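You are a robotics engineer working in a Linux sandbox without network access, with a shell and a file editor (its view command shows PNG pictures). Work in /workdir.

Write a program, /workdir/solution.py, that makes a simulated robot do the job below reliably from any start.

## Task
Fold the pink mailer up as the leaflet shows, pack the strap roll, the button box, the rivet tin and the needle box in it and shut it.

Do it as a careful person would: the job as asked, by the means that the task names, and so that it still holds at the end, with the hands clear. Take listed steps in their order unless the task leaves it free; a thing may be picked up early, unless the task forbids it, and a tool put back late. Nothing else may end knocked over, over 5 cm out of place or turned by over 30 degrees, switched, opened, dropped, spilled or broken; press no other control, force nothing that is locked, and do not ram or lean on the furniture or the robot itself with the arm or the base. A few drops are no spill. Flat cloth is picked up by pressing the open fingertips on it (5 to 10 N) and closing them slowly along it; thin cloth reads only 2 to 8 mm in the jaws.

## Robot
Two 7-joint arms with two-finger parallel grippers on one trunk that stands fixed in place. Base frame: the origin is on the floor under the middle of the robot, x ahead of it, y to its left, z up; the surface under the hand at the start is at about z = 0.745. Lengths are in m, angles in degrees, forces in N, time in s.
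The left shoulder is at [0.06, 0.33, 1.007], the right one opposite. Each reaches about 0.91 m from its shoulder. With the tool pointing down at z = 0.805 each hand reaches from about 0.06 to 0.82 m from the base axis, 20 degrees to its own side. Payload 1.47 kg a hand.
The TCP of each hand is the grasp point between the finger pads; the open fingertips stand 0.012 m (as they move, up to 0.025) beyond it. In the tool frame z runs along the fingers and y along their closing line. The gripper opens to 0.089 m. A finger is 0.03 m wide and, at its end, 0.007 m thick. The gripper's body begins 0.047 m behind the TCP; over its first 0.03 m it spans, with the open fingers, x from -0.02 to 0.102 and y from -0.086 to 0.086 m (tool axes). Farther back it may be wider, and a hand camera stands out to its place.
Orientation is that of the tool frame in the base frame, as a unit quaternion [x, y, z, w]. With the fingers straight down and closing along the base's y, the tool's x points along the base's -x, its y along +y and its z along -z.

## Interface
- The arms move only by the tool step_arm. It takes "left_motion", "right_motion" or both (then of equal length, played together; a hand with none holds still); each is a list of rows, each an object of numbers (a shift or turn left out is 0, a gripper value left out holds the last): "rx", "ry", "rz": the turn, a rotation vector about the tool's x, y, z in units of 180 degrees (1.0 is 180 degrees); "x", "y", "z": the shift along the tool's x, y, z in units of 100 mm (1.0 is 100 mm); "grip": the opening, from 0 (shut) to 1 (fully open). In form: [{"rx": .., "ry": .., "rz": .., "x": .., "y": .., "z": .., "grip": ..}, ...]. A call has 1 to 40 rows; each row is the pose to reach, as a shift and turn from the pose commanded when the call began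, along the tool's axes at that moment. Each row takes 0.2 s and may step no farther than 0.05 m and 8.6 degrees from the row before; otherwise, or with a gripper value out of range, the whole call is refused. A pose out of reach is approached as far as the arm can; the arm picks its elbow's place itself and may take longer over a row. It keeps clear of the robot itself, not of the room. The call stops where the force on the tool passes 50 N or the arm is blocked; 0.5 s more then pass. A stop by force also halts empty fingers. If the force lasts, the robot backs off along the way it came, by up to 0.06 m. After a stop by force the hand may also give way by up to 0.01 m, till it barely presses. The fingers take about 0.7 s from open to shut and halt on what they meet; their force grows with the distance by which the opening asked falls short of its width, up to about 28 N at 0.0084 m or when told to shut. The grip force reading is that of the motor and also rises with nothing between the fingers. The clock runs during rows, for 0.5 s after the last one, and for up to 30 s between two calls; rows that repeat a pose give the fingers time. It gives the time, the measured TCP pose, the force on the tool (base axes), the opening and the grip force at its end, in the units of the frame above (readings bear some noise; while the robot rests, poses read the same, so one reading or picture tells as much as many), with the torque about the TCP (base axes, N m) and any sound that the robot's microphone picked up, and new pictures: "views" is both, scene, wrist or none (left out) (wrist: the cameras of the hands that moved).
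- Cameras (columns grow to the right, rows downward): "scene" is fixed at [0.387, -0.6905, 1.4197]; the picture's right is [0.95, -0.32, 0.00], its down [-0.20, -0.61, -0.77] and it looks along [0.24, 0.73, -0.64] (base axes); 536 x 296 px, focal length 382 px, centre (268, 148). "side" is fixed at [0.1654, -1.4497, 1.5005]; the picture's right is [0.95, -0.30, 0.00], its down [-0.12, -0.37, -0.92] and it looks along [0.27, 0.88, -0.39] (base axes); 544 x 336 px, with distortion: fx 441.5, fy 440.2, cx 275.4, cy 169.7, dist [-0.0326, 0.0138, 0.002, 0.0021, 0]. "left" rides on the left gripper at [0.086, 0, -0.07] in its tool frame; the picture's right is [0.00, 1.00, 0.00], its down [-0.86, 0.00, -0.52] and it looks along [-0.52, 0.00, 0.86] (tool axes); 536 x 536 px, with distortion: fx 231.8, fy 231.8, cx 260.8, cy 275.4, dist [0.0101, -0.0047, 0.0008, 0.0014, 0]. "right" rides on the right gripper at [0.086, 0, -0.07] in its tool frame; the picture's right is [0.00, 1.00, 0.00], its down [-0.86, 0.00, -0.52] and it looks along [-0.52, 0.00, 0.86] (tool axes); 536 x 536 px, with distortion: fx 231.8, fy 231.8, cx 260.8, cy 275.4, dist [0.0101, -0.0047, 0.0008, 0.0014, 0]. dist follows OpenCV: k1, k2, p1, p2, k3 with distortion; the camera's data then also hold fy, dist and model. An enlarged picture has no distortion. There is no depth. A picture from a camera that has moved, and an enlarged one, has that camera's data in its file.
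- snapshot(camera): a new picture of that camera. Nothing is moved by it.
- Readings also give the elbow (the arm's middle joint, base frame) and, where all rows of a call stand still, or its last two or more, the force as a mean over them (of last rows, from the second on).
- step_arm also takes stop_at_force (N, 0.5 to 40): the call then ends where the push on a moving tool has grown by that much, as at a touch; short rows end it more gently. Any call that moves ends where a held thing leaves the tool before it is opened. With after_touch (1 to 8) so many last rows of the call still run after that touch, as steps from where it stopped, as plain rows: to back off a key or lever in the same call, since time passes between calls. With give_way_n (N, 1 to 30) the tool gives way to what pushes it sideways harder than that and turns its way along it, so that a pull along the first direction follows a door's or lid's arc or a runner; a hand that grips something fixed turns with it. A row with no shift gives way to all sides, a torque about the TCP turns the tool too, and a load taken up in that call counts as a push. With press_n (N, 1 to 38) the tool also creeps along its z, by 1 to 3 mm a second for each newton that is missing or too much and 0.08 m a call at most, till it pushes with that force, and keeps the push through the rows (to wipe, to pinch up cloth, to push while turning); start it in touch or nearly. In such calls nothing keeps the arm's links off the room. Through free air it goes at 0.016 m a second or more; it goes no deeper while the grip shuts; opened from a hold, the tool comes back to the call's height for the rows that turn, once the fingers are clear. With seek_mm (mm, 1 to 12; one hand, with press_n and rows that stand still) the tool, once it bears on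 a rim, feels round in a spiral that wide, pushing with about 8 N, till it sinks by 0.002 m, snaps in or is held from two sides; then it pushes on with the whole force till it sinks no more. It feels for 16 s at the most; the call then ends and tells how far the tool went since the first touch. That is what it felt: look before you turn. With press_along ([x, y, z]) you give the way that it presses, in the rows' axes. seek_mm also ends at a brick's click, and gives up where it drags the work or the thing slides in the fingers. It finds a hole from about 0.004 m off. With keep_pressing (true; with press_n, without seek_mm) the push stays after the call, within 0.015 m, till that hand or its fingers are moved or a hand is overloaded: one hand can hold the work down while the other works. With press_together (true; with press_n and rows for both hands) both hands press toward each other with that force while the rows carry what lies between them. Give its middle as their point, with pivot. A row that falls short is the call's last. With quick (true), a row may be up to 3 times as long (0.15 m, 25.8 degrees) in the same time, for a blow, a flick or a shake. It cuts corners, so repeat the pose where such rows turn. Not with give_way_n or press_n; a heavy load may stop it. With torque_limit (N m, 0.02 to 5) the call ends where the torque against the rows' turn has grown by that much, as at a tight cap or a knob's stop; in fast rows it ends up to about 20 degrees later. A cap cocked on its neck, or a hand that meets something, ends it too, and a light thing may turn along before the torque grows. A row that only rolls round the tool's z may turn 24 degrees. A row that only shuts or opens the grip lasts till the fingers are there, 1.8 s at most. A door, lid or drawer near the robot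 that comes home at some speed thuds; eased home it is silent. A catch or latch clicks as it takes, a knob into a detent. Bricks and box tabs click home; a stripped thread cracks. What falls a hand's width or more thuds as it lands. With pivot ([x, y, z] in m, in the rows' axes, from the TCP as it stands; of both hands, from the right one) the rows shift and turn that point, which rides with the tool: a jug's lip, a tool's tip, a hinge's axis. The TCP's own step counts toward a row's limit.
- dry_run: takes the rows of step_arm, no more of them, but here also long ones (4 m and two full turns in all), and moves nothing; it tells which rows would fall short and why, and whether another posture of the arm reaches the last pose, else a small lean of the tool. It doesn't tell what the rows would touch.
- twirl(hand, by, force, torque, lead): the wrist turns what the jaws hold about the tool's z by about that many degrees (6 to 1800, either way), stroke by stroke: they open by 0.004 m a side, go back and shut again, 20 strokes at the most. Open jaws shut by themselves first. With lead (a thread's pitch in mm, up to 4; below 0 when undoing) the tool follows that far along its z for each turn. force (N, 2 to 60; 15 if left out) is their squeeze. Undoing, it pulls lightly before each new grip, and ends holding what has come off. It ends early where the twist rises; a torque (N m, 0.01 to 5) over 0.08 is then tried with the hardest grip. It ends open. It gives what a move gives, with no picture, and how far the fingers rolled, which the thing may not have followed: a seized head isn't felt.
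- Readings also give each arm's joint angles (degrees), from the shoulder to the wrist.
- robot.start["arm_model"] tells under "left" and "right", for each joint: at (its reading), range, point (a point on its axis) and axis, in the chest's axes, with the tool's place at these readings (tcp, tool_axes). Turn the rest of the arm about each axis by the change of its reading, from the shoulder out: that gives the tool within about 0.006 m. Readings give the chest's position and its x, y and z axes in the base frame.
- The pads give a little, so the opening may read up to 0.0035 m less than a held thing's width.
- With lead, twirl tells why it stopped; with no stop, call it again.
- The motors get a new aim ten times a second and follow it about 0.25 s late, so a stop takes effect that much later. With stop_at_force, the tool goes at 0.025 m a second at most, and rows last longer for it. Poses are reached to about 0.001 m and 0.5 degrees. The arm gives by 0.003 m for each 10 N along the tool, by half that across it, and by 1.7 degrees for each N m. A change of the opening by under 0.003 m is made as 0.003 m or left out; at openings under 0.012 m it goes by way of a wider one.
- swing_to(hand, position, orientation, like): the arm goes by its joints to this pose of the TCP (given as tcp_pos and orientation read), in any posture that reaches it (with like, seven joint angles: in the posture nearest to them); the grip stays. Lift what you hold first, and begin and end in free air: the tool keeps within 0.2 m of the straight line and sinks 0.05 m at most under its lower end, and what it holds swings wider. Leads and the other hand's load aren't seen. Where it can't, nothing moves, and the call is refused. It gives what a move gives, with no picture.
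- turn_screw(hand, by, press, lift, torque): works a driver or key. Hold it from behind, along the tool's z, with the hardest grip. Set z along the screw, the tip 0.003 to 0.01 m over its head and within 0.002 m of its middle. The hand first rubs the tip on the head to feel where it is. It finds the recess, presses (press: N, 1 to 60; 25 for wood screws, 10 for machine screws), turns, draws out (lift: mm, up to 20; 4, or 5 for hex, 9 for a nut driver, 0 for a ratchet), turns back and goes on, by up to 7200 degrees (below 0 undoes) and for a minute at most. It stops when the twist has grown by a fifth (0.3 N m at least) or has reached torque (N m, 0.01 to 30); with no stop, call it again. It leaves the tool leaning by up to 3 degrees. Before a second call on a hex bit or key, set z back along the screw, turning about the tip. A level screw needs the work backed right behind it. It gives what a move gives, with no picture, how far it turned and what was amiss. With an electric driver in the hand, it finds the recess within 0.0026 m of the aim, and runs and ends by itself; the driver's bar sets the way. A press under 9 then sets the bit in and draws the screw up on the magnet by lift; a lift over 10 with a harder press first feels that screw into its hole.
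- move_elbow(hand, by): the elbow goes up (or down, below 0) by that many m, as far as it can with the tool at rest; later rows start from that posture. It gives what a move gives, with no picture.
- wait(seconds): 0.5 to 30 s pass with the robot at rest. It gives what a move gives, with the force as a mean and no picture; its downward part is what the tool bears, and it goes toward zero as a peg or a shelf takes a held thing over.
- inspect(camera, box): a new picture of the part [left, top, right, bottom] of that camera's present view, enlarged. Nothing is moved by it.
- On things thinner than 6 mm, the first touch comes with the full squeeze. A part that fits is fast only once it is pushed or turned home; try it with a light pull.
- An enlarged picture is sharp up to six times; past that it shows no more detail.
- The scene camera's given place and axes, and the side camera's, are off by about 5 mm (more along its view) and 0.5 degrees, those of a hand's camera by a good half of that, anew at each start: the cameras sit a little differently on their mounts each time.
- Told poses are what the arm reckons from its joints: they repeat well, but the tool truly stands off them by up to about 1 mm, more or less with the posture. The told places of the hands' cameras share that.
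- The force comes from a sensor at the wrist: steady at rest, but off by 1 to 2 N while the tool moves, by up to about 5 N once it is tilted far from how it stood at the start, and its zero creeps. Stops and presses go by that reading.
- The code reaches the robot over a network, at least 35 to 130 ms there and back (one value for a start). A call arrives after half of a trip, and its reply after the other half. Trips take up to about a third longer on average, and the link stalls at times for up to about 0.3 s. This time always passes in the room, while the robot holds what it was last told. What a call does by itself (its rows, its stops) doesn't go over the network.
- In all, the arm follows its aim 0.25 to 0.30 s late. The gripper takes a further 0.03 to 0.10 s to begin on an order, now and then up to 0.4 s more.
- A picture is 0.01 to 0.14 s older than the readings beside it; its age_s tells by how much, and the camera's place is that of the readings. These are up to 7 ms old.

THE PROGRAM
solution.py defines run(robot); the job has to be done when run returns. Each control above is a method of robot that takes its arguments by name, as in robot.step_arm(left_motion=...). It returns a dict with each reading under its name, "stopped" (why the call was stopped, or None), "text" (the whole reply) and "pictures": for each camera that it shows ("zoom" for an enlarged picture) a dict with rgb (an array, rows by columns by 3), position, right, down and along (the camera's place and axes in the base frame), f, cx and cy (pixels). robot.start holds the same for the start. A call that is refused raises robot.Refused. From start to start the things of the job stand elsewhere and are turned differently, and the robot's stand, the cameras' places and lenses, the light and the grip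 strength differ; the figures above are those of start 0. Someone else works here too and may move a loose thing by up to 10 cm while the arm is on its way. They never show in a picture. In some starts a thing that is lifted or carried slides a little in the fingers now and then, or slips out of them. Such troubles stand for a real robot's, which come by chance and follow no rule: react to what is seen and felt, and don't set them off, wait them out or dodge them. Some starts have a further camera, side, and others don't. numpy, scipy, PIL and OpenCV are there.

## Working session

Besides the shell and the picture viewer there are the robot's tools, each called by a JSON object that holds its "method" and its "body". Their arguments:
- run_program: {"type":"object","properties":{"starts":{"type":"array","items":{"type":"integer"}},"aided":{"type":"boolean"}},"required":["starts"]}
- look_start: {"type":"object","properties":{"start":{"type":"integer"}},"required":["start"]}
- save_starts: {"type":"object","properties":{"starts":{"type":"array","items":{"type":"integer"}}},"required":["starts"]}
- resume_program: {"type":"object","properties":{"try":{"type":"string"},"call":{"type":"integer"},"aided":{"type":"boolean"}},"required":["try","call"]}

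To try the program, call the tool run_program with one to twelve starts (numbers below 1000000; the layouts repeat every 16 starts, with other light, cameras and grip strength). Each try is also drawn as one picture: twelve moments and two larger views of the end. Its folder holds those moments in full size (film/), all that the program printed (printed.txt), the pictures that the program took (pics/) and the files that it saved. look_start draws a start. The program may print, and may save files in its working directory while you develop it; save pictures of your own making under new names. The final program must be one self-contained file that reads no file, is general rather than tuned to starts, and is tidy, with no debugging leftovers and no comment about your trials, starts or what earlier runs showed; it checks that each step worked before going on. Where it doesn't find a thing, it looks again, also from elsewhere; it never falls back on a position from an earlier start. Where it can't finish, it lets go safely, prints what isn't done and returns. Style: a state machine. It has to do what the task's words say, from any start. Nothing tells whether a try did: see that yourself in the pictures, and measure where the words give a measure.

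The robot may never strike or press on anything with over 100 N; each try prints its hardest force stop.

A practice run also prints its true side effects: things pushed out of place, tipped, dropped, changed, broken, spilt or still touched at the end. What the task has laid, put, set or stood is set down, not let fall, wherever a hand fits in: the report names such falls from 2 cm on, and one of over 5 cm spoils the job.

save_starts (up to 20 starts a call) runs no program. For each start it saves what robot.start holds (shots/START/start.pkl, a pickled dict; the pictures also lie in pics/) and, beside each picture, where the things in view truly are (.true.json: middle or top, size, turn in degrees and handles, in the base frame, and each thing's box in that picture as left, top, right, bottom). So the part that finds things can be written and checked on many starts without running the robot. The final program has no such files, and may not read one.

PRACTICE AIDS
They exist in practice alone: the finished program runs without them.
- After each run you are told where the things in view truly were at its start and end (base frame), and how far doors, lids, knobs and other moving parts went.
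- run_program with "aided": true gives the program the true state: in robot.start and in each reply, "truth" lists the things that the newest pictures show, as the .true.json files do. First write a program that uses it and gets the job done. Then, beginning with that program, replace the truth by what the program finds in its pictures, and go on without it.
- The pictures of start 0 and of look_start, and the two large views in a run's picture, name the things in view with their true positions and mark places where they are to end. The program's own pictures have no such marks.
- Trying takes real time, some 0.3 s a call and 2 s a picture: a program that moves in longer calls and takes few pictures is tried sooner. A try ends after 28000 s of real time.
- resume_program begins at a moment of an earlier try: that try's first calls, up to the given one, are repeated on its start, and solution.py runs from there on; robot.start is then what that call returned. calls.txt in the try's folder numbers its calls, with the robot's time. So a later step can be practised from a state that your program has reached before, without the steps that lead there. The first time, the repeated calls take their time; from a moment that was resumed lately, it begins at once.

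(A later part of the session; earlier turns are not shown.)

```bash
cd /workdir/dev; cat see.py see2.py
```

```text
# ---------------------------------------------------------------- the mailer's shape

def rectangle(u0, u1, v0, v1):
    return [(u0, v0), (u1, v0), (u1, v1), (u0, v1)]


def mailer_panels():
    """name: (parent, point on the crease, direction away from it, outline), all in the flat blank."""
    notch = [(-124 + 10 * sin(a), -10 * cos(a)) for a in range(0, 181, 30)]
    tuck = [(244.3, 81.5), (282, 81.5), (291, 78), (296, 72), (298.5, 63)]
    panels = {"floor": (None, (0, 0), (1, 0), rectangle(-61.5, 61.5, -98, 98)),
              "front": ("floor", (-61.5, 0), (-1, 0), [(-61.5, -95), (-124, -95), *notch, (-124, 95), (-61.5, 95)]),
              "back": ("floor", (61.5, 0), (1, 0), rectangle(61.5, 124.5, -95, 95)),
              "lid": ("back", (124.5, 0), (1, 0), rectangle(124.5, 244.3, -87, 87)),
              "tuck": ("lid", (244.3, 0), (1, 0), tuck + [(u, -v) for u, v in tuck[::-1]])}
    ear = [(64, 95), (122, 95), (119.5, 127.5), (106.5, 151.3), (64, 151.3)]
    wing = [(125, 87), (127, 96), (133, 107), (155, 127), (177, 140), (217, 140), (235, 87)]
    tabs = [(55.5, 228), (41, 228), (40, 230.3), (22, 230.3), (21, 228)]
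    inner = [(-58, 168), (58, 168), *tabs, *[(-u, v) for u, v in tabs[::-1]]]
    for s, side in HANDS.items():
        for name, parent, v, outline in (("front ear", "front", 95, [(-u, v) for u, v in ear]), ("back ear", "back", 95, ear),
                                         ("outer", "floor", 98, rectangle(-63, 63, 98, 161)),
                                         ("top", side + " outer", 161, rectangle(-58, 58, 161, 168)),
                                         ("inner", side + " top", 168, inner), ("wing", "lid", 87, wing)):
            panels[f"{side} {name}"] = (parent, (0, s * v), (0, s), [(a, s * b) for a, b in outline])
    return panels


PANELS = mailer_panels()


def placements(model):
    """Rotation and shift that take each panel from the flat blank to the base frame."""
    box = Frame(model["x"], model["y"], model["yaw"])
    placed = {"floor": (box.R, box.origin)}
    for name, (parent, (u, v), (du, dv), _) in list(PANELS.items())[1:]:
        fold = turn("y", -du * model.get(name, 0)) if du else turn("x", dv * model.get(name, 0))
        crease = np.array([u, v, CARD / 2])
        R, shift = placed[parent]
        placed[name] = (R @ fold, shift + R @ (crease - fold @ crease))
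    return placed


def lifted(outline, z):
    return np.column_stack([outline, np.full(len(outline), z)])


def cut_edges(name):
    """Indices of the outline's edges that are cut, not creased."""
    outline = np.array(PANELS[name][3], float)
    creases = [(np.array(at), np.array(way)) for other, (parent, at, way, _) in PANELS.items() if parent and name in (other, parent)]
    return [i for i in range(len(outline)) if not any(np.abs((outline[[i - 1, i]] - at) @ way).max() < .1 for at, way in creases)]


SLOTS = [lifted(rectangle(e * 19.5, e * 43.5, s * 89.7, s * 92.7), 1.5) for e in (1, -1) for s in (1, -1)]
CUTS = {name: cut_edges(name) for name in PANELS}


# ---------------------------------------------------------------- pictures

MOUNT = ("pitch", "pan", "roll", "right", "down", "along", "bleed")     # a hand camera's errors; bleed is of edges, in pixels
OPEN_TIP = np.array([14.1, 49.6, 12.3])                         # what the camera sees as the end of an open finger
BALL = np.array([(cos(a) * cos(b), sin(a) * cos(b), sin(b)) for a in range(0, 360, 30) for b in range(-90, 91, 30)])


def arm_balls(tool, elbow):
    """Balls that cover a hand and its forearm."""
    spots = [((0, s * (tool.width / 2 + 3), z), 16) for s in (1, -1) for z in (12, -4)]
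    spots += [((0, s * y, z), r) for s in (1, -1) for y, z, r in ((12 + tool.width / 2, -30, 22), (25 + tool.width / 4, -60, 32), (25, -100, 45))]
    spots += [((88, 0, -80), 26), ((55, 0, -105), 26), ((0, 0, -150), 55), ((0, 0, -200), 58)]
    wrist = tool.p - 260 * tool.R[:, 2]
    return [(tool.p + tool.R @ at, r) for at, r in spots] + [(wrist + t * (elbow - wrist), 65) for t in np.linspace(0, 1, 8)]


class View:
    """An undistorted hand-camera picture with its colours told relative to the table's."""

    def __init__(self, hand, picture, tool, table=None, other=None):
        self.hand, self.tool = hand, tool
        self.K = np.array([[picture["f"], 0, picture["cx"] - .5], [0, picture.get("fy", picture["f"]), picture["cy"] - .5], [0, 0, 1]])
        self.rgb = cv2.undistort(np.ascontiguousarray(picture["rgb"]), self.K, np.array(picture.get("dist", np.zeros(5)), float))
        self.told = 1000 * np.array(picture["position"], float), np.column_stack([picture["right"], picture["down"], picture["along"]])
        self.mount({})
        logs = np.log(cv2.GaussianBlur(self.rgb.astype(np.float32), (0, 0), .7) + 6)
        colour = np.dstack([logs[..., 0] - logs[..., 1], logs[..., 2] - logs[..., 1], logs[..., 1]]).astype(np.float32)
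        self.table = self.table_colour(colour) if table is None else table
        self.red, self.blue, self.light = np.moveaxis(colour - self.table, 2, 0)
        self.pink = ramp(self.red + self.blue, .26, .46) * ramp(self.red, .14, .22) * ramp(self.blue, .02, .08) * (self.light > -1.9)
        disc = cv2.getStructuringElement(cv2.MORPH_ELLIPSE, (5, 5))
        light = np.ascontiguousarray(self.light)
        striped = cv2.morphologyEx(light, cv2.MORPH_CLOSE, disc) - cv2.morphologyEx(light, cv2.MORPH_OPEN, disc)
        self.pink *= 1 - ramp(striped, .12, .3)
        self.clear = self.unhidden(other)

    @staticmethod
    def table_colour(colour):
        """The table is the large, bright, greenest part of the picture."""
        pixels = cv2.blur(colour, (7, 7))[:420:3, ::3].reshape(-1, 3)
        pixels = pixels[pixels[:, 2] > np.percentile(pixels[:, 2], 90) - .6]
        magenta = pixels[:, 0] + pixels[:, 1]
        return np.median(pixels[magenta < np.percentile(magenta, 8) + .06], axis=0)

    def unhidden(self, other):
        """The part of the picture that this hand and the other arm, given as balls, leave free."""
        hidden = np.zeros(self.pink.shape, np.uint8)
        half, tip = self.tool.width / 2, tip_length(self.tool.width)
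        for s in (1, -1):
            for block in ([(0, 0), (8, 0), (0, 42), (16, 42)], [(-14, 40), (18, 36), (-25, 62), (55, 60)]):
                corners = np.array([(x, s * (half + y), tip - back) for y, back in block for x in (-16, 16)])
                cv2.fillConvexPoly(hidden, cv2.convexHull(self.project(self.tool.p + corners @ self.tool.R.T).astype(np.int32)), 1)
        for centre, radius in other or ():
            if (centre - self.place) @ self.axes[:, 2] > radius / 2:
                ball = centre + radius * BALL
                cv2.fillConvexPoly(hidden, cv2.convexHull(np.clip(self.project(ball), -3e3, 3e3).astype(np.int32)), 1)
        hidden = cv2.dilate(hidden, np.ones((17, 17), np.uint8))
        hidden[410:], hidden[:3], hidden[:, :3], hidden[:, -3:] = 1, 1, 1, 1
        return 1 - hidden.astype(np.float32)

    def mount(self, model):
        offsets = np.array([model.get(f"{self.hand} {name}", 0) for name in MOUNT])
        place, axes = self.told
        self.place, self.axes = place + axes @ offsets[3:6], axes @ turn("xyz", offsets[:3])
        return self

    def project(self, points):
        seen = (points - self.place) @ self.axes
        return (seen / np.maximum(seen[..., 2:], 8)) @ self.K[:2].T

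    def on_plane(self, pixels, z):
        rays = np.column_stack([pixels, np.ones(len(pixels))]) @ np.linalg.inv(self.K).T @ self.axes.T
        return self.place + rays * ((z - self.place[2]) / rays[:, 2:])

    def fingertips(self):
        """Pairs of a fingertip's place and the pixel where it shows, for fully open fingers."""
        found = []
        for s in (1, -1) if self.tool.width > JAW - 1 else ():
            tip = self.tool.p + self.tool.R @ (OPEN_TIP * [1, s, 1])
            left, top = np.round(self.project(tip)).astype(int) - 24
            patch = np.exp(self.light[top:top + 48, left:left + 48])
            ground = np.percentile(patch[:8], 10)
            dark = 1 - ramp(patch, .35 * ground, .85 * ground)
            rows = np.flatnonzero((dark > .5).sum(axis=1) > 5)
            if ground > .55 and len(rows) and 8 < rows[0] < 38:
                end = dark[rows[0] - 4:rows[0] + 4]
                column = end[5:].sum(axis=0) @ np.arange(48) / end[5:].sum()
                row = rows[0] + 3.5 - end[:, int(column) - 2:int(column) + 4].sum(axis=0).mean()
                found.append((tip, np.array([left + column, top + row])))
        return found

    def draw(self, model):
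        """Where the picture would be pink: on the card's faces, but not on its cut edges."""
        self.mount(model)
        canvas = np.zeros((2 * len(self.rgb),) * 2, np.uint8)
        fixed = lambda points: np.round((self.project(points) * 2 + .5) * 16).astype(np.int32)
        layers = []
        for name, (R, shift) in placements(model).items():
            faces = [lifted(PANELS[name][3], z) @ R.T + shift for z in (0, CARD)]
            middle = faces[0].mean(axis=0)
            if (self.place - middle) @ R[:, 2] < 0:
                faces.reverse()
            layers.append((middle[2] > TABLE + 6, -np.linalg.norm(self.place - middle), name, faces))
        for raised, _, name, (far, near) in sorted(layers, key=lambda layer: layer[:2]):
            near, far = fixed(near), fixed(far)
            for i in CUTS[name] if raised else ():
                cv2.fillConvexPoly(canvas, np.array([near[i - 1], near[i], far[i], far[i - 1]]), 0, shift=4)
            cv2.fillPoly(canvas, [near], 255, shift=4)
            if name == "floor":
                cv2.fillPoly(canvas, [fixed(Frame(model["x"], model["y"], model["yaw"]).point(slot)) for slot in SLOTS], 60, shift=4)
        drawn = cv2.resize(canvas, None, fx=.5, fy=.5, interpolation=cv2.INTER_AREA).astype(np.float32) / 255
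        rim = cv2.morphologyEx(drawn, cv2.MORPH_GRADIENT, cv2.getStructuringElement(cv2.MORPH_CROSS, (3, 3)))
        return drawn + rim * model.get(self.hand + " bleed", 0) / 2


def ramp(x, low, high):
    return np.clip((x - low) / (high - low), 0, 1)


def misfit(views, model, blur):
    shrink, parts = max(1, int(blur / 1.5)), []
    for view in views:
        gap = cv2.resize((view.draw(model) - view.pink) * view.clear, None, fx=1 / shrink, fy=1 / shrink, interpolation=cv2.INTER_AREA)
        parts.append(cv2.GaussianBlur(gap, (0, 0), blur / shrink).ravel() * shrink)
    return np.concatenate(parts)


def fit(views, model, names, blurs=(8, 8, 4, 4, 2, 2, 1.2, 1.2), also=lambda model: []):
    """Adjusts the named values of the model till its drawing matches the pictures."""
    model = dict(model)
    for blur in blurs:
        errors = lambda changes: np.concatenate([misfit(views, {**model, **changes}, blur), also({**model, **changes})])
        steps = np.array([.12 if name.split()[-1] in ("yaw", *MOUNT[:3]) else .4 for name in names]) * blur
        slopes = np.array([errors({name: model.get(name, 0) + step}) - errors({name: model.get(name, 0) - step})
                           for name, step in zip(names, steps)]) / 2
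        used = np.abs(slopes).max(axis=0) > 1e-3
        slopes, now = slopes[:, used], errors({})[used]
        change = np.linalg.solve(slopes @ slopes.T + .1 * np.eye(len(names)), -slopes @ now)
        for name, amount in zip(names, change * steps * min(1, 6 / (np.abs(change).max() + 1e-6))):
            model[name] = model.get(name, 0) + amount
    return model


def cost(views, model):
    return np.sum(misfit(views, model, 3) ** 2)


def scan(views, model, creases):
    """The model with each of these creases at the angle, of a coarse set, that suits the pictures best."""
    for name in creases * 2:
        model = min(({**model, name: angle} for angle in range(0, 106, 15)), key=lambda guess: cost(views, guess))
    return model


def calibrate(views, model):
    """Finds the flat blank and, from its perspective and the fingertips, how the cameras really sit."""
    names = [f"{hand} {name}" for hand in sorted({view.hand for view in views}) for name in MOUNT]
    spread = np.resize([.3, .3, .3, 2, 2, 2, 1], len(names))
    tips = [(view, *tip) for view in views for tip in view.mount({}).fingertips()]

    def also(trial):
        return np.concatenate([[trial.get(name, 0) for name in names] / spread] +
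                              [2 * (view.mount(trial).project(place) - pixel) for view, place, pixel in tips])
    return fit(views, model, ["x", "y", "yaw"] + names, (4, 3, 2, 2, 1.5, 1.5), also)


def mismatch(views, model):
    """The share of the drawn mailer that the pictures don't bear out, and the reverse."""
    drawn = [view.draw(model) * view.clear for view in views]
    wrong = sum(cv2.erode(np.abs(d - view.pink * view.clear), np.ones((3, 3))).sum() for d, view in zip(drawn, views))
    return wrong / (sum(d.sum() for d in drawn) + 1)


# ---------------------------------------------------------------- the table from above

CELL = 3.0
GRID = np.dstack(np.meshgrid(np.arange(120, 960, CELL), np.arange(-750, 750, CELL), indexing="ij"))


def from_above(views, layer, z=TABLE + CARD):
    """Map of a picture layer on a level plane, and of where that plane is seen."""
    total, seen = 0, 0
    for view in views:
        pixels = view.project(np.dstack([GRID, np.full(GRID.shape[:2], z)])).astype(np.float32)
        total = total + cv2.remap((layer(view) * view.clear).astype(np.float32), pixels, None, cv2.INTER_LINEAR)
        seen = seen + cv2.remap(view.clear, pixels, None, cv2.INTER_LINEAR)
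    return total / np.maximum(seen, 1e-3), seen > .5


def find_blank(views):
    """Rough place of the flat blank, or None."""
    pink, seen = from_above(views, lambda view: view.pink)
    votes, best = np.where(seen, 2 * pink - 1, 0).astype(np.float32), (0.45, None)
    for yaw in range(-66, 67, 6):
        stencil = np.zeros((221, 221), np.float32)
        for *_, outline in PANELS.values():
            corners = np.array(outline) @ turn("z", yaw)[:2, :2].T / CELL + 110
            cv2.fillPoly(stencil, [np.round(corners[:, ::-1]).astype(np.int32)], 1)
        score = cv2.filter2D(votes, -1, stencil / stencil.sum(), borderType=cv2.BORDER_CONSTANT)
        if score.max() > best[0]:
            x, y = GRID[np.unravel_index(score.argmax(), score.shape)]
            best = (score.max(), {"x": x, "y": y, "yaw": yaw})
    return best[1]


def find_table_edge(views):
    green, _ = from_above(views, lambda view: (np.abs(view.red) < .09) & (np.abs(view.blue) < .09) & (view.light > -.6), TABLE)
    green = cv2.morphologyEx((green > .5).astype(np.uint8), cv2.MORPH_OPEN, np.ones((5, 5), np.uint8))
    columns = green.any(axis=0) & (np.abs(GRID[0, :, 1]) < 450)
    return np.percentile(GRID[green.argmax(axis=0), 0, 0][columns], 20)


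def find_tray_rims(views, edge):
    rim, _ = from_above(views, lambda view: (view.red - view.blue > .3) & (view.red > .1) & (view.light > -.8), TABLE + 10)
    count, labels, stats, _ = cv2.connectedComponentsWithStats(((rim > .45) & (GRID[..., 0] > edge + 15)).astype(np.uint8))
    return GRID[(labels > 0) & (stats[labels, cv2.CC_STAT_AREA] > 15)]


def work_place(model, edge, rims):
    """Where to fold: square to the robot, within easy reach, with room for a finger beside both flaps."""
    x = min(edge + 215, 495)
    ends = np.array([(u, s * v, 0) for s in (1, -1) for u, v in ((-58, 230), (-30, 230), (0, 230), (30, 230), (58, 230), (120, 150), (200, 141))])

    def room(y, t):
        at = Frame(*((1 - t) * np.array([model["x"], model["y"], model["yaw"]]) + t * np.array([x, y, 0])))
        return np.linalg.norm(at.point(ends)[:, None, :2] - rims, axis=2).min(initial=99)

    def merit(y):
        return min(room(y, 1) - 12, min(room(y, t) for t in (.2, .4, .6, .8)), 25) - .04 * abs(y)
    return Frame(x, max(model["y"] + np.arange(-60, 61, 3), key=merit), 0)


# ---------------------------------------------------------------- the things to pack

class Item:
    """A flat box or round thing: its size, its colour, and where and how it is set in the mailer."""

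    def __init__(self, size, colour, place, lean=0, tilt=0, roll=0, shiny=False):
        self.size, self.colour, self.place = size, colour, place
        self.lean, self.tilt, self.roll = lean, tilt, roll
        self.round = size[0] == size[1]
        self.width = size[0] if roll else size[1]
        outline = [(cos(a), sin(a)) for a in range(0, 360, 10)] if self.round else rectangle(-1, 1, -1, 1)
        self.corners = np.vstack([lifted(np.array(outline) * size[:2] / 2, z) for z in (size[2] if shiny else 0, size[2])])


ITEMS = {
    "button box": Item((40, 60, 18), lambda v: (v.blue < -.6) & (v.red - v.blue / 4 < .75) & (v.red + v.blue < -.3), (-22, 37), lean=-6),
    "needle box": Item((30, 75, 17), lambda v: (v.red < -.22) & (v.blue > .03) & (v.light > -1.2), (-15, -36), tilt=-4, roll=90),
    "strap roll": Item((52, 52, 20), lambda v: (v.blue > .11) & (v.red > -.05) & (v.blue > v.red + .07) & (v.light < -.4), (30, 33), lean=-4, tilt=18),
    "rivet tin": Item((50, 50, 18), lambda v: (np.abs(v.red - .12) < .09) & (np.abs(v.blue - .095) < .095) & (v.light > -1.2), (30, -33), lean=-4, tilt=18, shiny=True),
}
TRAY = TABLE + 5
ROSE = np.array([(cos(a), sin(a)) for a in range(0, 360, 10)]).T


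def match_item(view, item, outline, z):
    """The place at which the item's silhouette best fits an outline in the picture, and by how many mm the two differ."""
    extent, middle = (outline @ ROSE).max(axis=0) + .5, view.on_plane(outline, z + item.size[2] / 2).mean(axis=0)
    gaps = lambda p: (view.project(Frame(*p, z).point(item.corners)) @ ROSE).max(axis=0) - extent
    start = min(([*middle[:2], yaw] for yaw in ([0] if item.round else range(-90, 90, 15))), key=lambda p: np.std(gaps(p)))
    found = least_squares(gaps, start, x_scale=[1, 1, 2], loss="soft_l1", max_nfev=20)
    return Frame(*found.x, z), np.sqrt(np.mean(found.fun ** 2)) * ((middle - view.place) @ view.axes[:, 2]) / view.K[0, 0]


def find_item(views, item, z=TRAY):
    """Place of the item as it stands on a level surface, and how badly it fits (in mm); the place is None if nothing is like it."""
    best = None, 7
    for view in views:
        mask = cv2.morphologyEx((item.colour(view) * view.clear).astype(np.uint8), cv2.MORPH_OPEN, np.ones((3, 3), np.uint8))
        for contour in cv2.findContours(mask, cv2.RETR_EXTERNAL, cv2.CHAIN_APPROX_SIMPLE)[0]:
            outline = cv2.convexHull(contour)[:, 0].astype(float)
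            ground = view.on_plane(outline, z + item.size[2])
            share = cv2.contourArea(ground[:, :2].astype(np.float32)) / (item.size[0] * item.size[1])
            in_reach = np.all((ground[:, 0] > 250) & (ground[:, 0] < 820) & (np.abs(ground[:, 1]) < 700))
            if in_reach and .3 < share < 3 and cv2.contourArea(contour) > .6 * cv2.contourArea(cv2.convexHull(contour)):
                best = min(best, match_item(view, item, outline, z), key=lambda found: found[1])
    return best
```

```bash
cd /workdir/dev; cat dbg.py errs.py lg.sh res.py spy2.py; ls ../runs | tail -20; ls ../runs/058_start8
```

```text
# ---- debugging
_HEARD=[]
def _T(r):
    return {t['name'].replace('pink mailer','').strip():t for t in r.get('truth',[])}
def _ab(n): return ''.join(w[0] for w in n.replace(' wall','').replace('wall ','').replace('lid wing','wing').replace(' flap','').split())
def _say(self,tag='',z=0,log=False):
    r=self.rig.reply; t=_T(r)
    s=' '.join(_ab(n)+'=%.0f'%x['now'] for n,x in sorted(t.items()) if 'now' in x and abs(x['now'])>1.5)
    b=t.get('')
    if z: s+=' Z '+' '.join(_ab(n)+'=%.0f'%(1000*x['centre'][2]-746.5) for n,x in sorted(t.items()) if 'now' in x and _ab(n) in('lbe','rbe','li','ri','t','b'))
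    f=lambda k:' '.join('%.1f'%x for x in r[k+'_contact_force'])
    print('%.0f'%r['time'],tag,'|',s,'|',b and '%.0f %.0f %.0f y%.0f t%.0f'%(*(1000*np.array(b['centre'])),b['yaw']+90,b['tilt']) or '','| L',f('left'),'R',f('right'),' '.join(_HEARD),file=open('log.txt','a')); _HEARD.clear()
def _seen(self,views,m):
    self.say('SEEN %.1f %.1f y%.1f %s mis %.2f'%(m['x'],m['y'],m['yaw'],' '.join(_ab(n)+'=%.0f'%m[n] for n in sorted(self.loose)),mismatch(views,m)),log=True)
    import pickle
    self.count=getattr(self,'count',0)+1
    for v in views:
        im=v.rgb[...,::-1].copy(); cs,_=cv2.findContours((v.draw(m)>.5).astype(np.uint8),cv2.RETR_LIST,cv2.CHAIN_APPROX_NONE); cv2.drawContours(im,cs,-1,(0,255,0),1)
        cv2.imwrite('fit%02d_%s.jpg'%(self.count,v.hand),(im*(.7+.3*v.clear[...,None])).astype(np.uint8))
Job.say=_say; Job.seen=_seen
_ARM={'left': {'at': [71.76, -25.66, -42.3, 123.94, -17.4, 76.39, -143.34], 'range': [[-175.0, 175.0], [-116.0, 118.0], [-175.0, 175.0], [-3.0, 181.0], [-175.0, 175.0], [-95.0, 178.0], [-175.0, 175.0]], 'point': [[0.06, 0.33, 0.0], [0.06, 0.33, 0.0], [0.0203, 0.4505, 0.2641], [0.0648, 0.4283, 0.2809], [0.3596, 0.2378, 0.2713], [0.3596, 0.2378, 0.2713], [0.4204, 0.1925, 0.1742]], 'axis': [[0.0, 0.0, -1.0], [0.9498, 0.313, 0.0], [0.1355, -0.4112, -0.9014], [0.5125, 0.8077, -0.2914], [-0.7791, 0.5801, 0.2376], [0.5971, 0.8022, -0.0009], [0.0024, -0.0006, 1.0]], 'slides': [False, False, False, False, False, False, False], 'tcp': [0.42, 0.1926, 0.0244], 'tool_axes': [[-1.0, 0.0, 0.0024], [0.0, 1.0, 0.0006], [-0.0024, 0.0006, -1.0]]}, 'right': {'at': [83.4, -16.67, -49.47, 112.56, -12.84, 78.74, -142.3], 'range': [[-175.0, 175.0], [-116.0, 118.0], [-175.0, 175.0], [-3.0, 181.0], [-175.0, 175.0], [-95.0, 178.0], [-175.0, 175.0]], 'point':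 [[0.06, -0.33, 0.0], [0.06, -0.33, 0.0], [0.0503, -0.4135, 0.2807], [0.0937, -0.3856, 0.2905], [0.3817, -0.1848, 0.2976], [0.3817, -0.1848, 0.2976], [0.4418, -0.1383, 0.2006]], 'axis': [[0.0, 0.0, 1.0], [-0.9934, 0.1149, 0.0], [-0.033, -0.2849, 0.958], [-0.5619, 0.798, 0.218], [0.7759, 0.5998, -0.1955], [-0.6116, 0.7912, 0.0], [-0.0002, -0.0001, -1.0]], 'slides': [False, False, False, False, False, False, False], 'tcp': [0.4418, -0.1383, 0.0508], 'tool_axes': [[-1.0, 0.0, 0.0002], [0.0, 1.0, -0.0001], [-0.0002, -0.0001, -1.0]]}}
def _plain(x):
    if isinstance(x,Frame): return ('Frame',*map(float,x.origin[:2]),float(x.yaw))
    if isinstance(x,Pose): return ('Pose',x.p.tolist(),x.R.tolist(),x.width)
    if isinstance(x,np.ndarray): return ('arr',x.round(3).tolist())
    if isinstance(x,dict): return {k:_plain(v) for k,v in x.items()}
    if isinstance(x,list): return [_plain(v) for v in x]
    if isinstance(x,(float,np.floating)): return round(float(x),3)
    return x
def _rich(x):
    if isinstance(x,tuple) and x and x[0]=='Frame': return Frame(*x[1:])
    if isinstance(x,tuple) and x and x[0]=='Pose': return Pose(x[1],np.array(x[2]),x[3])
    if isinstance(x,tuple) and x and x[0]=='arr': return np.array(x[1],np.float32)
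    if isinstance(x,dict): return {k:_rich(v) for k,v in x.items()}
    if isinstance(x,list): return [_rich(v) for v in x]
    return x
def _dump(job,state):
    d={k:_plain(v) for k,v in vars(job).items() if k not in('robot','rig','last','count')}
    open('state_%s.txt'%state,'w').write(repr(dict(d,carrier=job.rig.carrier,aim=_plain(job.rig.aim),time=job.rig.reply['time'])))
Job.mark=_dump
class _Spy:
    def __init__(s,robot): s.r=robot; s.start=robot.start; s.Refused=robot.Refused; s.q=[robot.start[h+'_joint angles'] for h in('left','right')]
    def __getattr__(s,name):
        def f(**k):
            import pickle,sys
            r=getattr(s.r,name)(**k)
            _HEARD.extend(l[:150] for l in r['text'].split('\n') if re.search('heard|left the tool',l))
            if name=='snapshot' and 'truth' in r: s.job.rig.reply={**s.job.rig.reply,'truth':r['truth']}
            if name in('step_arm','move_elbow','swing_to'):
                fr=sys._getframe(); names=[]
                while fr: names.append(fr.f_code.co_name); fr=fr.f_back
                q=[r[h+'_joint angles'] for h in('left','right')]
                pickle.dump(dict(name=name,k=k,q0=s.q,q=q,t=r['time'],stopped=r['stopped'],where=[n for n in names if hasattr(Job,n)][:3],f=[r[h+'_contact_force'] for h in('left','right')]),open('spy.pkl','ab')); s.q=q
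            return r
        return f
def make(robot,init=None):
    robot=_Spy(robot)
    robot.start.setdefault('arm_model',_ARM)
    job=robot.job=Job(robot)
    if init:
        init=_rich(init); init.pop('time',0); job.rig.aim=init.pop('aim',job.rig.aim); job.rig.carrier=init.pop('carrier',None)
        for k,v in init.items(): setattr(job,k,v)
    return job
def drive(robot,state='survey',until='done',init=None,hook=None):
    job=make(robot,init); seen={}
    if hook: hook(job)
    while state not in(until,'done'):
        print('==',state,'%.1f'%job.rig.reply['time'],file=open('log.txt','a'))
        seen[state]=seen.get(state,0)+1; _dump(job,state+(str(seen[state]) if seen[state]>1 else ''))
        try: state=getattr(job,state)()
        except (Trouble,robot.Refused) as e:
            print('%.0f'%job.rig.reply['time'],state,'TROUBLE',str(e)[:200]); job.say('TROUBLE '+str(e)[:200])
            for c in('left','right','scene'): robot.snapshot(camera=c)
            state=job.setback(state)
    _dump(job,state)
    return job
import sys,re,glob,numpy as np
for run in sorted(glob.glob(f'/workdir/runs/{sys.argv[1]}*'),key=lambda r:int(r.split('start')[-1])):
    n=0; out=[]; st=''
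    for l in open(run+'/log.txt'):
        if l.startswith('=='): st=l.split()[1]
        if ' SEEN ' in l:
            n+=1; p=l.split('|'); a=p[0].split(); t=p[2].split()
            cams=''.join(sorted(f.split('_')[-1][0] for f in glob.glob(run+'/fit%02d_*'%n)))
            if t and n<=int(sys.argv[2]) and n>=int(sys.argv[3]): out.append('%d%s%s %.0f,%.0f'%(n,st[0],cams.upper(),float(a[2])-float(t[0]),float(a[3])-float(t[1])))
    print(run.split('start')[-1],' | '.join(out).replace('-0','0'))
#!/bin/bash
cat /workdir/runs/$1*/log.txt | sed -E 's/\b(lbe|lfe|rbe|rfe|li|lo|lt|ri|ro|rt)=[0-9-]+ //g; s/np.float64//g; s/array//g' | cut -c1-${2:-200}
# res.py RUN MARK [STATE] [UNTIL] : builds solution.py to resume from a dumped state; prints the call number
import sys,subprocess,glob
run=glob.glob('/workdir/runs/%s*'%sys.argv[1])[0]; mark=sys.argv[2]
state=sys.argv[3] if len(sys.argv)>3 else mark; until=sys.argv[4] if len(sys.argv)>4 else 'done'
d=open(f'{run}/state_{mark}.txt').read(); t=eval(d)['time']
calls=[l.split() for l in open(run+'/calls.txt') if l.strip() and l.split()[0].isdigit()]
n=[int(c[0]) for c in calls if float(c[1])<=t+.06 and c[3] not in('snapshot','inspect')][-1]
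subprocess.run(['/workdir/dev/mk.sh',f'drive(robot,{state!r},{until!r},{d})'])
print(run.split('/')[-1],'call',n)
import sys; sys.path.insert(0,'/workdir/dev')
from spy import *
t0,t1=(float(x) for x in sys.argv[2:4]) if len(sys.argv)>3 else (0,1e9); hs=sys.argv[4] if len(sys.argv)>4 else 'lr'
for c in load(sys.argv[1]):
    for i,h in enumerate(K):
        if h[0] in hs and t0<=c['t']<=t1 and (c['k'].get(h+'_motion') or c['k'].get('hand')==h):
            q1=np.radians(c['q'][i]); P=K[h].fk(q1)[2]
            print('%.1f %s %-11s %-10s n=%2d sw %4.0f ey %.0f'%(c['t'],h[0],c['where'][0],c['name'],len(c['k'].get(h+'_motion',[])),swivel(h,q1),1000*abs(P[2:4,1]).max()),np.degrees(q1).round().astype(int).tolist(),np.round(c['f'][i]).astype(int).tolist(),(c['stopped'] or '')[:40])
052_start5
052_start6
053_start0
053_start10
053_start3
053_start5
053_start6
053_start9
054_start0
055_start0
056_start0
057_start3
058_start1
058_start10
058_start11
058_start2
058_start3
058_start4
058_start7
058_start8
calls.txt
film
film.png
fit01_left.jpg
fit01_right.jpg
fit02_left.jpg
fit02_right.jpg
fit03_left.jpg
fit04_left.jpg
fit04_right.jpg
fit05_left.jpg
fit06_left.jpg
fit07_right.jpg
fit08_right.jpg
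fit09_right.jpg
fit10_left.jpg
fit10_right.jpg
fit11_right.jpg
fit12_right.jpg
fit13_left.jpg
fit13_right.jpg
fit14_left.jpg
fit15_left.jpg
fit16_left.jpg
fit16_right.jpg
fit17_left.jpg
fit18_left.jpg
fit18_right.jpg
fit19_right.jpg
fit20_right.jpg
fit21_left.jpg
fit21_right.jpg
fit22_right.jpg
fit23_left.jpg
fit24_right.jpg
fit25_left.jpg
fit26_left.jpg
fit26_right.jpg
fit27_right.jpg
fit28_right.jpg
fit29_left.jpg
fit29_right.jpg
fit30_left.jpg
fit31_left.jpg
fit32_left.jpg
fit32_right.jpg
fit33_left.jpg
fit33_right.jpg
fit34_left.jpg
fit34_right.jpg
fit35_left.jpg
fit35_right.jpg
log.txt
pics
printed.txt
solution.py
spy.pkl
state_back_wall.txt
state_check_contents.txt
state_done.txt
state_ears.txt
state_fetch.txt
state_fetch2.txt
state_fetch3.txt
state_fetch4.txt
state_front_wall.txt
state_front_wall2.txt
state_pack.txt
state_pack2.txt
state_pack3.txt
state_pack4.txt
state_pack5.txt
state_place.txt
state_recover.txt
state_shut.txt
state_sides.txt
state_stow.txt
state_stow2.txt
state_stow3.txt
state_stow4.txt
state_survey.txt
state_tuck.txt
state_wings.txt
```

```bash
cd /workdir; python3 dev/errs.py 058 22 2; dev/lg.sh 058_start8 170 | head -90
```

```text
1 2sLR -1,-1 | 3fL 0,-1 | 4fL 0,-1 | 5fR 1,-4 | 6pR 1,-6 | 7bR 2,-5 | 8bLR 1,0 | 9eR 1,-6 | 10eR 2,-6 | 11eLR 2,-4 | 12eL 1,2 | 13eL 1,2 | 14eLR 0,0 | 15sL 0,0 | 16sLR 0,1 | 17sR -1,-5 | 18sR 0,-6 | 19rLR 1,0 | 20sR 0,-2 | 21sR 0,-3 | 22rLR -1,0
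2 2sLR 1,0 | 3fL 0,1 | 4fL 0,2 | 5fR 1,-4 | 6pR 1,-5 | 7bR 2,-4 | 8bLR 4,-2 | 9eR 2,-5 | 10eR 1,-5 | 11eLR 1,-4 | 12eL -1,1 | 13eL -1,1 | 14eLR 1,0 | 15sL -2,1 | 16sLR 2,0 | 17sR 1,-5 | 18sR 2,-5 | 19rLR 1,0 | 20sR 3,-2 | 21sR 2,-3 | 22rLR -2,0
3 2sLR 2,0 | 3fL 1,0 | 4fL 0,-1 | 5fR 4,0 | 6pR 5,-2 | 7bR 4,-2 | 8bLR 3,0 | 9eR 4,-3 | 10eR 4,-2 | 11eLR 3,-2 | 12eL 1,1 | 13eL 2,1 | 14eLR 2,0 | 15sL 0,1 | 16sLR 2,1 | 17sR 2,-2 | 18sR 2,-2 | 19sLR 1,-2 | 20sR 2,-2 | 21sL 2,1 | 22sR 4,-1
4 2sLR 1,-1 | 3fL 0,0 | 4fL 0,1 | 5fR -1,-2 | 6pR -2,-4 | 7bR -1,-3 | 8bLR 0,0 | 9eR 0,-4 | 10eR -1,-3 | 11eLR 0,-2 | 12eL 0,2 | 13eL 0,2 | 14eLR 0,0 | 15sL 0,2 | 16sLR 0,1 | 17sR -3,-3 | 18sR -2,-3 | 19sLR -1,-2 | 20sR -3,-2 | 21sL 0,1 | 22sR -2,-3
7 2sLR 0,0 | 3fL 0,0 | 4fL 0,0 | 5fR 4,2 | 6pR 4,0 | 7bR 5,0 | 8bLR 3,0 | 9eR 5,0 | 10eR 4,0 | 11eLR 2,0 | 12eL 0,0 | 13eL 1,1 | 14eLR 1,0 | 15sL 0,1 | 16sLR 1,0 | 17sR 3,0 | 18sR 3,1 | 19sLR 1,2 | 20sR 4,2 | 21sL 2,0 | 22sR 4,2
8 2sLR 0,0 | 3fL 0,0 | 4rLR 1,0 | 5fL 0,1 | 6fL 0,1 | 7fR 3,0 | 8pR 3,-2 | 9bR 3,-1 | 10bLR 1,0 | 11eR 2,-1 | 12eR 3,-1 | 13eLR 1,0 | 14eL -1,1 | 15eL -1,2 | 16eLR 2,2 | 17sL -1,1 | 18sLR 1,1 | 19sR 2,-1 | 20sR 2,-1 | 21sLR -1,0 | 22sR 2,0
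10 2sLR 0,0 | 3fL -1,0 | 4fL -1,0 | 5fR -1,0 | 6pR 0,-2 | 7bR 0,-2 | 8bLR 0,-1 | 9eR -1,-2 | 10eR 0,-2 | 11eLR 0,-2 | 12eL 0,0 | 13eL 0,0 | 14eLR 0,0 | 15sL -1,-1 | 16sLR 0,-1 | 17sR -1,-2 | 18sR -2,-2 | 19sLR -3,-1 | 20sR -2,-1 | 21sL 0,-2 | 22sR -2,-1
11 2sLR 0,1 | 3fL 1,1 | 4fL 0,1 | 5fR 0,2 | 6pR 1,2 | 7bR 1,2 | 8bLR 1,3 | 9eR 0,2 | 10eR 0,2 | 11eLR 0,2 | 12eL 1,2 | 13eL 1,2 | 14eLR 0,2 | 15sL 1,2 | 16sLR -1,2 | 17sR 0,2 | 18sR -1,2 | 19sLR 0,2 | 20sR -1,2 | 21sL 0,2 | 22rLR 0,2
== survey 0.0
5 SEEN 440.8 -46.2 y-13.1  mis 0.01 |  | 445 -45 746 y-14 t0 | L 0.0 0.2 -0.3 R -0.2 0.0 0.2 
5 SEEN 445.2 -45.3 y-13.6  mis 0.00 |  | 445 -45 746 y-14 t0 | L 0.0 0.2 -0.3 R -0.2 0.0 0.2 
5 goal [495.        -21.2932263 745.       ] 300.0 |  | 445 -45 746 y-14 t0 | L 0.0 0.2 -0.3 R -0.2 0.0 0.2 
== front_wall 5.3
13 doubt [('front', -1, -1)] 44 44 |  | 445 -45 746 y-14 t0 | L 0.2 0.0 0.1 R 0.1 0.2 -0.4 
13 SEEN 444.9 -44.7 y-13.5 f=-1 mis 0.00 |  | 445 -45 746 y-14 t0 | L 0.2 0.0 0.1 R 0.1 0.2 -0.4 
17 level 0.1 |  | 445 -45 746 y-14 t0 | L -0.5 0.7 3.3 R -0.3 0.2 0.0 
26 edge [23.6 -1.   2.6][-1.6 -0.2  4. ] |  | 445 -45 746 y-14 t0 | L -1.6 0.2 4.0 R 5.0 -2.4 25.7 
26 TROUBLE the front wall's edge was not felt |  | 445 -45 746 y-14 t0 | L -1.6 0.2 4.0 R 5.0 -2.4 25.7 
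== recover 25.9
42 doubt [('front', 0, 0)] 179 181 |  | 440 -47 746 y-14 t0 | L -0.1 -0.2 0.4 R -0.3 -0.4 -0.1 
42 SEEN 440.8 -46.9 y-13.2 f=0 mis 0.00 |  | 440 -47 746 y-14 t0 | L -0.1 -0.2 0.4 R -0.3 -0.4 -0.1 
== front_wall 41.7
47 SEEN 440.3 -46.4 y-13.3 f=-1 mis 0.00 |  | 440 -47 746 y-14 t0 | L 0.1 0.2 -0.1 R -0.6 0.3 0.0 
51 level -0.6 |  | 440 -47 746 y-14 t0 | L -1.9 0.7 6.4 R -0.5 0.2 0.0 
60 edge [ 2.5 -0.  -1.8][-12.    1.9   5.2] |  | 441 -47 746 y-14 t0 | L -11.2 4.6 5.2 R 4.9 -2.7 26.6 
66 doubt [('front', 22, 22)] 36 36 | f=21 | 441 -47 746 y-14 t0 | L -0.1 0.2 -0.1 R 3.8 -3.0 27.5 
66 SEEN 440.5 -45.8 y-13.5 f=22 mis 0.00 | f=21 | 441 -47 746 y-14 t0 | L -0.1 0.2 -0.1 R 3.8 -3.0 27.5 
75 doubt [('front', 86, 87)] 137 122 | f=88 | 443 -46 747 y-13 t0 | L 1.4 0.0 1.4 R -0.4 0.1 0.0 
75 SEEN 446.0 -46.3 y-13.5 f=86 mis 0.00 | f=88 | 443 -46 747 y-13 t0 | L 1.4 0.0 1.4 R -0.4 0.1 0.0 
== place 75.0
77 SEEN 444.8 -48.1 y-13.6 f=87 mis 0.00 | f=88 | 442 -46 747 y-13 t0 | L 1.2 -1.6 3.4 R -0.5 -0.1 -0.4 
== back_wall 87.5
89 SEEN 499.2 -23.2 y0.1 f=88 mis 0.00 | f=88 | 496 -22 747 y0 t0 | L 0.2 -0.4 -0.1 R -0.1 0.0 0.0 
113 over [ -68.2   63.7   68.5  142.1    4.2   -1.1 -164.7] | b=143 f=76 | 499 -21 747 y0 t1 | L 0.4 -0.2 0.1 R 1.1 0.7 8.2 
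148 doubt [('back', 87, 69), ('left front ear', -1, -2), ('left back ear', -11, 7), ('right front ear', -1, -1), ('right back ear', 3, 27)] 298 2966 |  | 492 -25 746 y5 t
148 SEEN 492.9 -24.7 y5.2 b=87 f=76 mis 0.00 |  | 492 -25 746 y5 t0 | L 0.2 0.1 0.1 R -0.2 -0.1 -0.2 
== ears 148.0
152 SEEN 494.5 -26.4 y4.6 b=87 f=76 mis 0.00 | f=76 | 492 -25 746 y5 t0 | L 0.7 -0.1 -0.1 R -0.2 -0.1 -0.1 
158 SEEN 496.9 -27.3 y4.5 b=83 f=87 mis 0.00 | b=83 f=87 | 494 -26 747 y5 t0 | L 0.3 0.1 -0.3 R 0.0 -0.1 -0.4 
177 doubt [('right back ear', 87, 87), ('right front ear', 89, 89)] 254 242 | b=71 f=88 | 494 -26 747 y4 t0 | L 0.8 -0.5 -0.1 R 0.0 -0.8 -0.2 
177 SEEN 494.9 -26.5 y4.5 b=77 f=87 mis 0.00 | b=71 f=88 | 494 -26 747 y4 t0 | L 0.8 -0.5 -0.1 R 0.0 -0.8 -0.2 
183 SEEN 492.9 -26.8 y4.1 b=72 f=77 mis 0.00 | f=77 | 494 -28 746 y4 t0 | L 0.1 0.1 -0.3 R -0.5 -0.1 -0.3 
189 SEEN 493.3 -26.1 y4.2 b=73 f=88 mis 0.00 | b=72 f=88 | 494 -28 747 y4 t0 | L 0.2 -0.1 0.0 R -2.0 0.0 5.7 
210 doubt [('left back ear', 85, 85), ('left front ear', 93, 93)] 562 561 | b=69 f=88 | 494 -28 747 y4 t0 | L 0.3 0.9 -0.7 R -0.5 2.0 4.6 
210 SEEN 495.9 -26.2 y4.9 b=74 f=89 mis 0.00 | b=69 f=88 | 494 -28 747 y4 t0 | L 0.3 0.9 -0.7 R -0.5 2.0 4.6 
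== sides 210.2
213 SEEN 492.8 -26.2 y4.1 b=71 f=88 mis 0.00 | b=69 f=88 | 494 -27 747 y4 t0 | L 0.4 0.0 -0.1 R -0.5 1.3 4.5 
230 righted | b=87 f=88 Z b=32 | 493 -28 747 y4 t0 | L 0.7 -0.8 -0.3 R -0.6 -0.4 0.6 
240 rolled | f=88 | 493 -27 747 y4 t0 | L 0.2 -0.5 2.1 R -0.5 1.6 -0.5 
242 squeezed w 19.6 | f=88 | 494 -28 746 y4 t0 | L -2.0 -3.8 11.2 R -1.0 3.0 0.1 
246 squeezed w 9.1 | f=88 | 494 -28 747 y4 t0 | L 1.1 -1.4 3.0 R -0.3 1.1 2.6 
248 dragged | f=88 | 494 -28 747 y4 t0 | L -6.8 4.6 24.2 R 0.7 1.0 1.3 
253 pressed | f=88 | 493 -28 746 y4 t0 | L -8.4 6.0 26.9 R 0.9 -0.1 1.6 heard: click, click
254 SEEN 493.9 -27.2 y3.7 b=76 f=89 mis 0.01 | b=88 f=88 | 493 -28 747 y4 t0 | L 0.4 -0.5 0.2 R -0.6 0.9 1.6 
259 SEEN 494.7 -28.8 y4.2 b=77 f=89 mis 0.01 | f=88 | 493 -28 746 y4 t0 | L 0.4 0.2 -0.5 R -0.5 0.0 -0.2 
264 SEEN 496.0 -28.7 y4.2 b=78 f=89 mis 0.01 | b=88 f=89 | 494 -28 747 y4 t1 | L 0.7 0.8 2.0 R -0.3 -0.1 -0.1 
283 rolled | f=89 | 493 -28 747 y4 t0 | L -0.1 0.0 3.0 R -0.3 -0.4 1.1 
285 squeezed w 22.8 | f=88 | 494 -28 747 y4 t0 | L 0.8 -0.2 1.4 R -3.8 5.1 12.2 
289 squeezed w 9.1 | f=88 | 494 -28 747 y4 t0 | L 0.9 -0.8 2.0 R -0.8 -1.1 5.2 
291 dragged | f=88 | 494 -28 746 y4 t0 | L 1.9 -0.3 0.5 R -8.6 -4.7 23.0 heard: click, click
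296 pressed | f=88 | 494 -28 746 y4 t0 | L 2.2 -0.2 0.7 R -10.4 -5.3 26.7 
298 SEEN 492.1 -28.3 y5.9 b=75 f=90 mis 0.02 | b=89 f=89 | 493 -28 747 y4 t0 | L 0.8 -0.2 0.5 R 0.2 -0.1 0.1 
== pack 300.8
== fetch 300.8
303 item button box (([459.5, 272.3, 750. ]), 15) e 1.7[[0.46, 0.272, 0.759]] | f=89 | 493 -28 746 y4 t0 | L 0.3 0.1 -0.3 R -0.4 0.2 -0.2 
304 item button box (([459.4, 272.3, 750. ]), 16) e 1.5[[0.46, 0.272, 0.759]] | f=89 | 493 -28 746 y4 t0 | L 0.4 0.2 0.4 R -0.5 0.1 -0.2 
== stow 310.3
313 SEEN 494.7 -27.9 y4.7 b=79 f=90 mis 0.01 | | 493 -28 746 y4 t0 | L 0.7 0.2 0.4 R -0.7 -0.2 -0.7 
323 set down -0.4 w 60.0 | b=89 f=89 | 493 -28 746 y4 t0 | L 0.2 0.2 0.9 R -0.4 0.0 -0.6 
== pack 327.3
== fetch 327.3
333 item needle box (([ 469. , -317.6,  750. ]), 5) e 0.5[[0.468, -0.319, 0.758]] | f=89 | 493 -28 746 y4 t0 | L 0.2 0.1 0.0 R -0.3 -0.1 -0.1 
334 item needle box (([ 469.2, -318.4,  750. ]), 5) e 1.1[[0.468, -0.319, 0.758]] | | 493 -28 746 y4 t0 | L 0.5 0.0 0.0 R -0.4 -0.6 -0.9 
== stow 340.2
341 SEEN 492.7 -27.3 y3.8 b=82 f=90 mis 0.00 | | 493 -28 746 y4 t0 | L 0.5 -0.4 0.0 R -0.8 -0.3 0.3 
349 set down 2.0 w 29.3 | b=89 f=89 | 494 -28 746 y4 t0 | L 0.4 -0.1 0.0 R -0.6 0.0 0.5 
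== pack 353.3
== fetch 353.3
359 item strap roll (([546.1, 301.5, 750. ]), -14) e 0.3[[0.546, 0.301, 0.76]] | f=89 | 494 -28 746 y4 t0 | L -0.1 0.4 0.4 R -0.4 0.0 -0.1 
361 item strap roll (([545.7, 301.1, 750. ]), 1) e 0.6[[0.546, 0.301, 0.76]] | | 494 -28 746 y4 t0 | L 0.0 0.3 0.6 R -0.3 0.0 -0.2 
== stow 367.0
368 SEEN 496.2 -27.4 y4.1 b=75 f=90 mis 0.02 | | 494 -28 746 y4 t0 | L -0.5 0.5 0.5 R -0.6 0.0 -0.2 
377 set down -1.3 w 52.4 | b=89 f=89 | 494 -28 746 y4 t0 | L -0.5 0.2 1.0 R -0.3 0.0 -0.1 
== pack 381.4
== fetch 381.4
388 item rivet tin (([ 555.3, -310.7,  750. ]), -2) e 0.3[[0.555, -0.311, 0.759]] | f=89 | 494 -28 746 y4 t0 | L 0.4 0.1 -0.1 R -0.1 0.1 -0.4 
390 item rivet tin (([ 554.2, -309.5,  750. ]), -12) e 0.3[[0.555, -0.311, 0.759]] | | 494 -28 746 y4 t0 | L 0.2 0.2 0.0 R 0.1 0.1 -0.3 
== stow 397.0
398 SEEN 493.2 -27.2 y3.6 b=80 f=89 mis 0.01 | | 494 -28 746 y4 t0 | L 0.1 0.2 0.0 R -0.1 -0.2 -0.4 
406 set down 0.5 w 49.2 | b=89 f=89 | 494 -28 746 y4 t0 | L 0.1 0.3 0.1 R -0.3 0.2 0.0 
== pack 411.7
== check_contents 411.7
421 in box button box [-19.9  34.7   3. ] 0.9[([-22.,  36.,  12.])] | | 494 -28 746 y4 t0 | L 0.5 -0.1 0.1 R -0.3 0.0 -0.3 
421 in box needle box [-13.8 -36.6   3. ] 1.9[([-16., -36.,  11.])] | | 494 -28 746 y4 t0 | L 0.5 -0.1 0.1 R -0.3 0.0 -0.3 
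421 in box strap roll [34.  37.1  3. ] 0.8[([32., 37., 13.])] | | 494 -28 746 y4 t0 | L 0.5 -0.1 0.1 R -0.3 0.0 -0.3 
421 in box rivet tin [ 26.8 -35.8   3. ] 4.9[([ 32., -33.,  12.])] | | 494 -28 746 y4 t0 | L 0.5 -0.1 0.1 R -0.3 0.0 -0.3 
421 SEEN 494.8 -27.4 y4.7 b=77 f=90 mis 0.03 | | 494 -28 746 y4 t0 | L 0.5 -0.1 0.1 R -0.3 0.0 -0.3 
== wings 420.9
```

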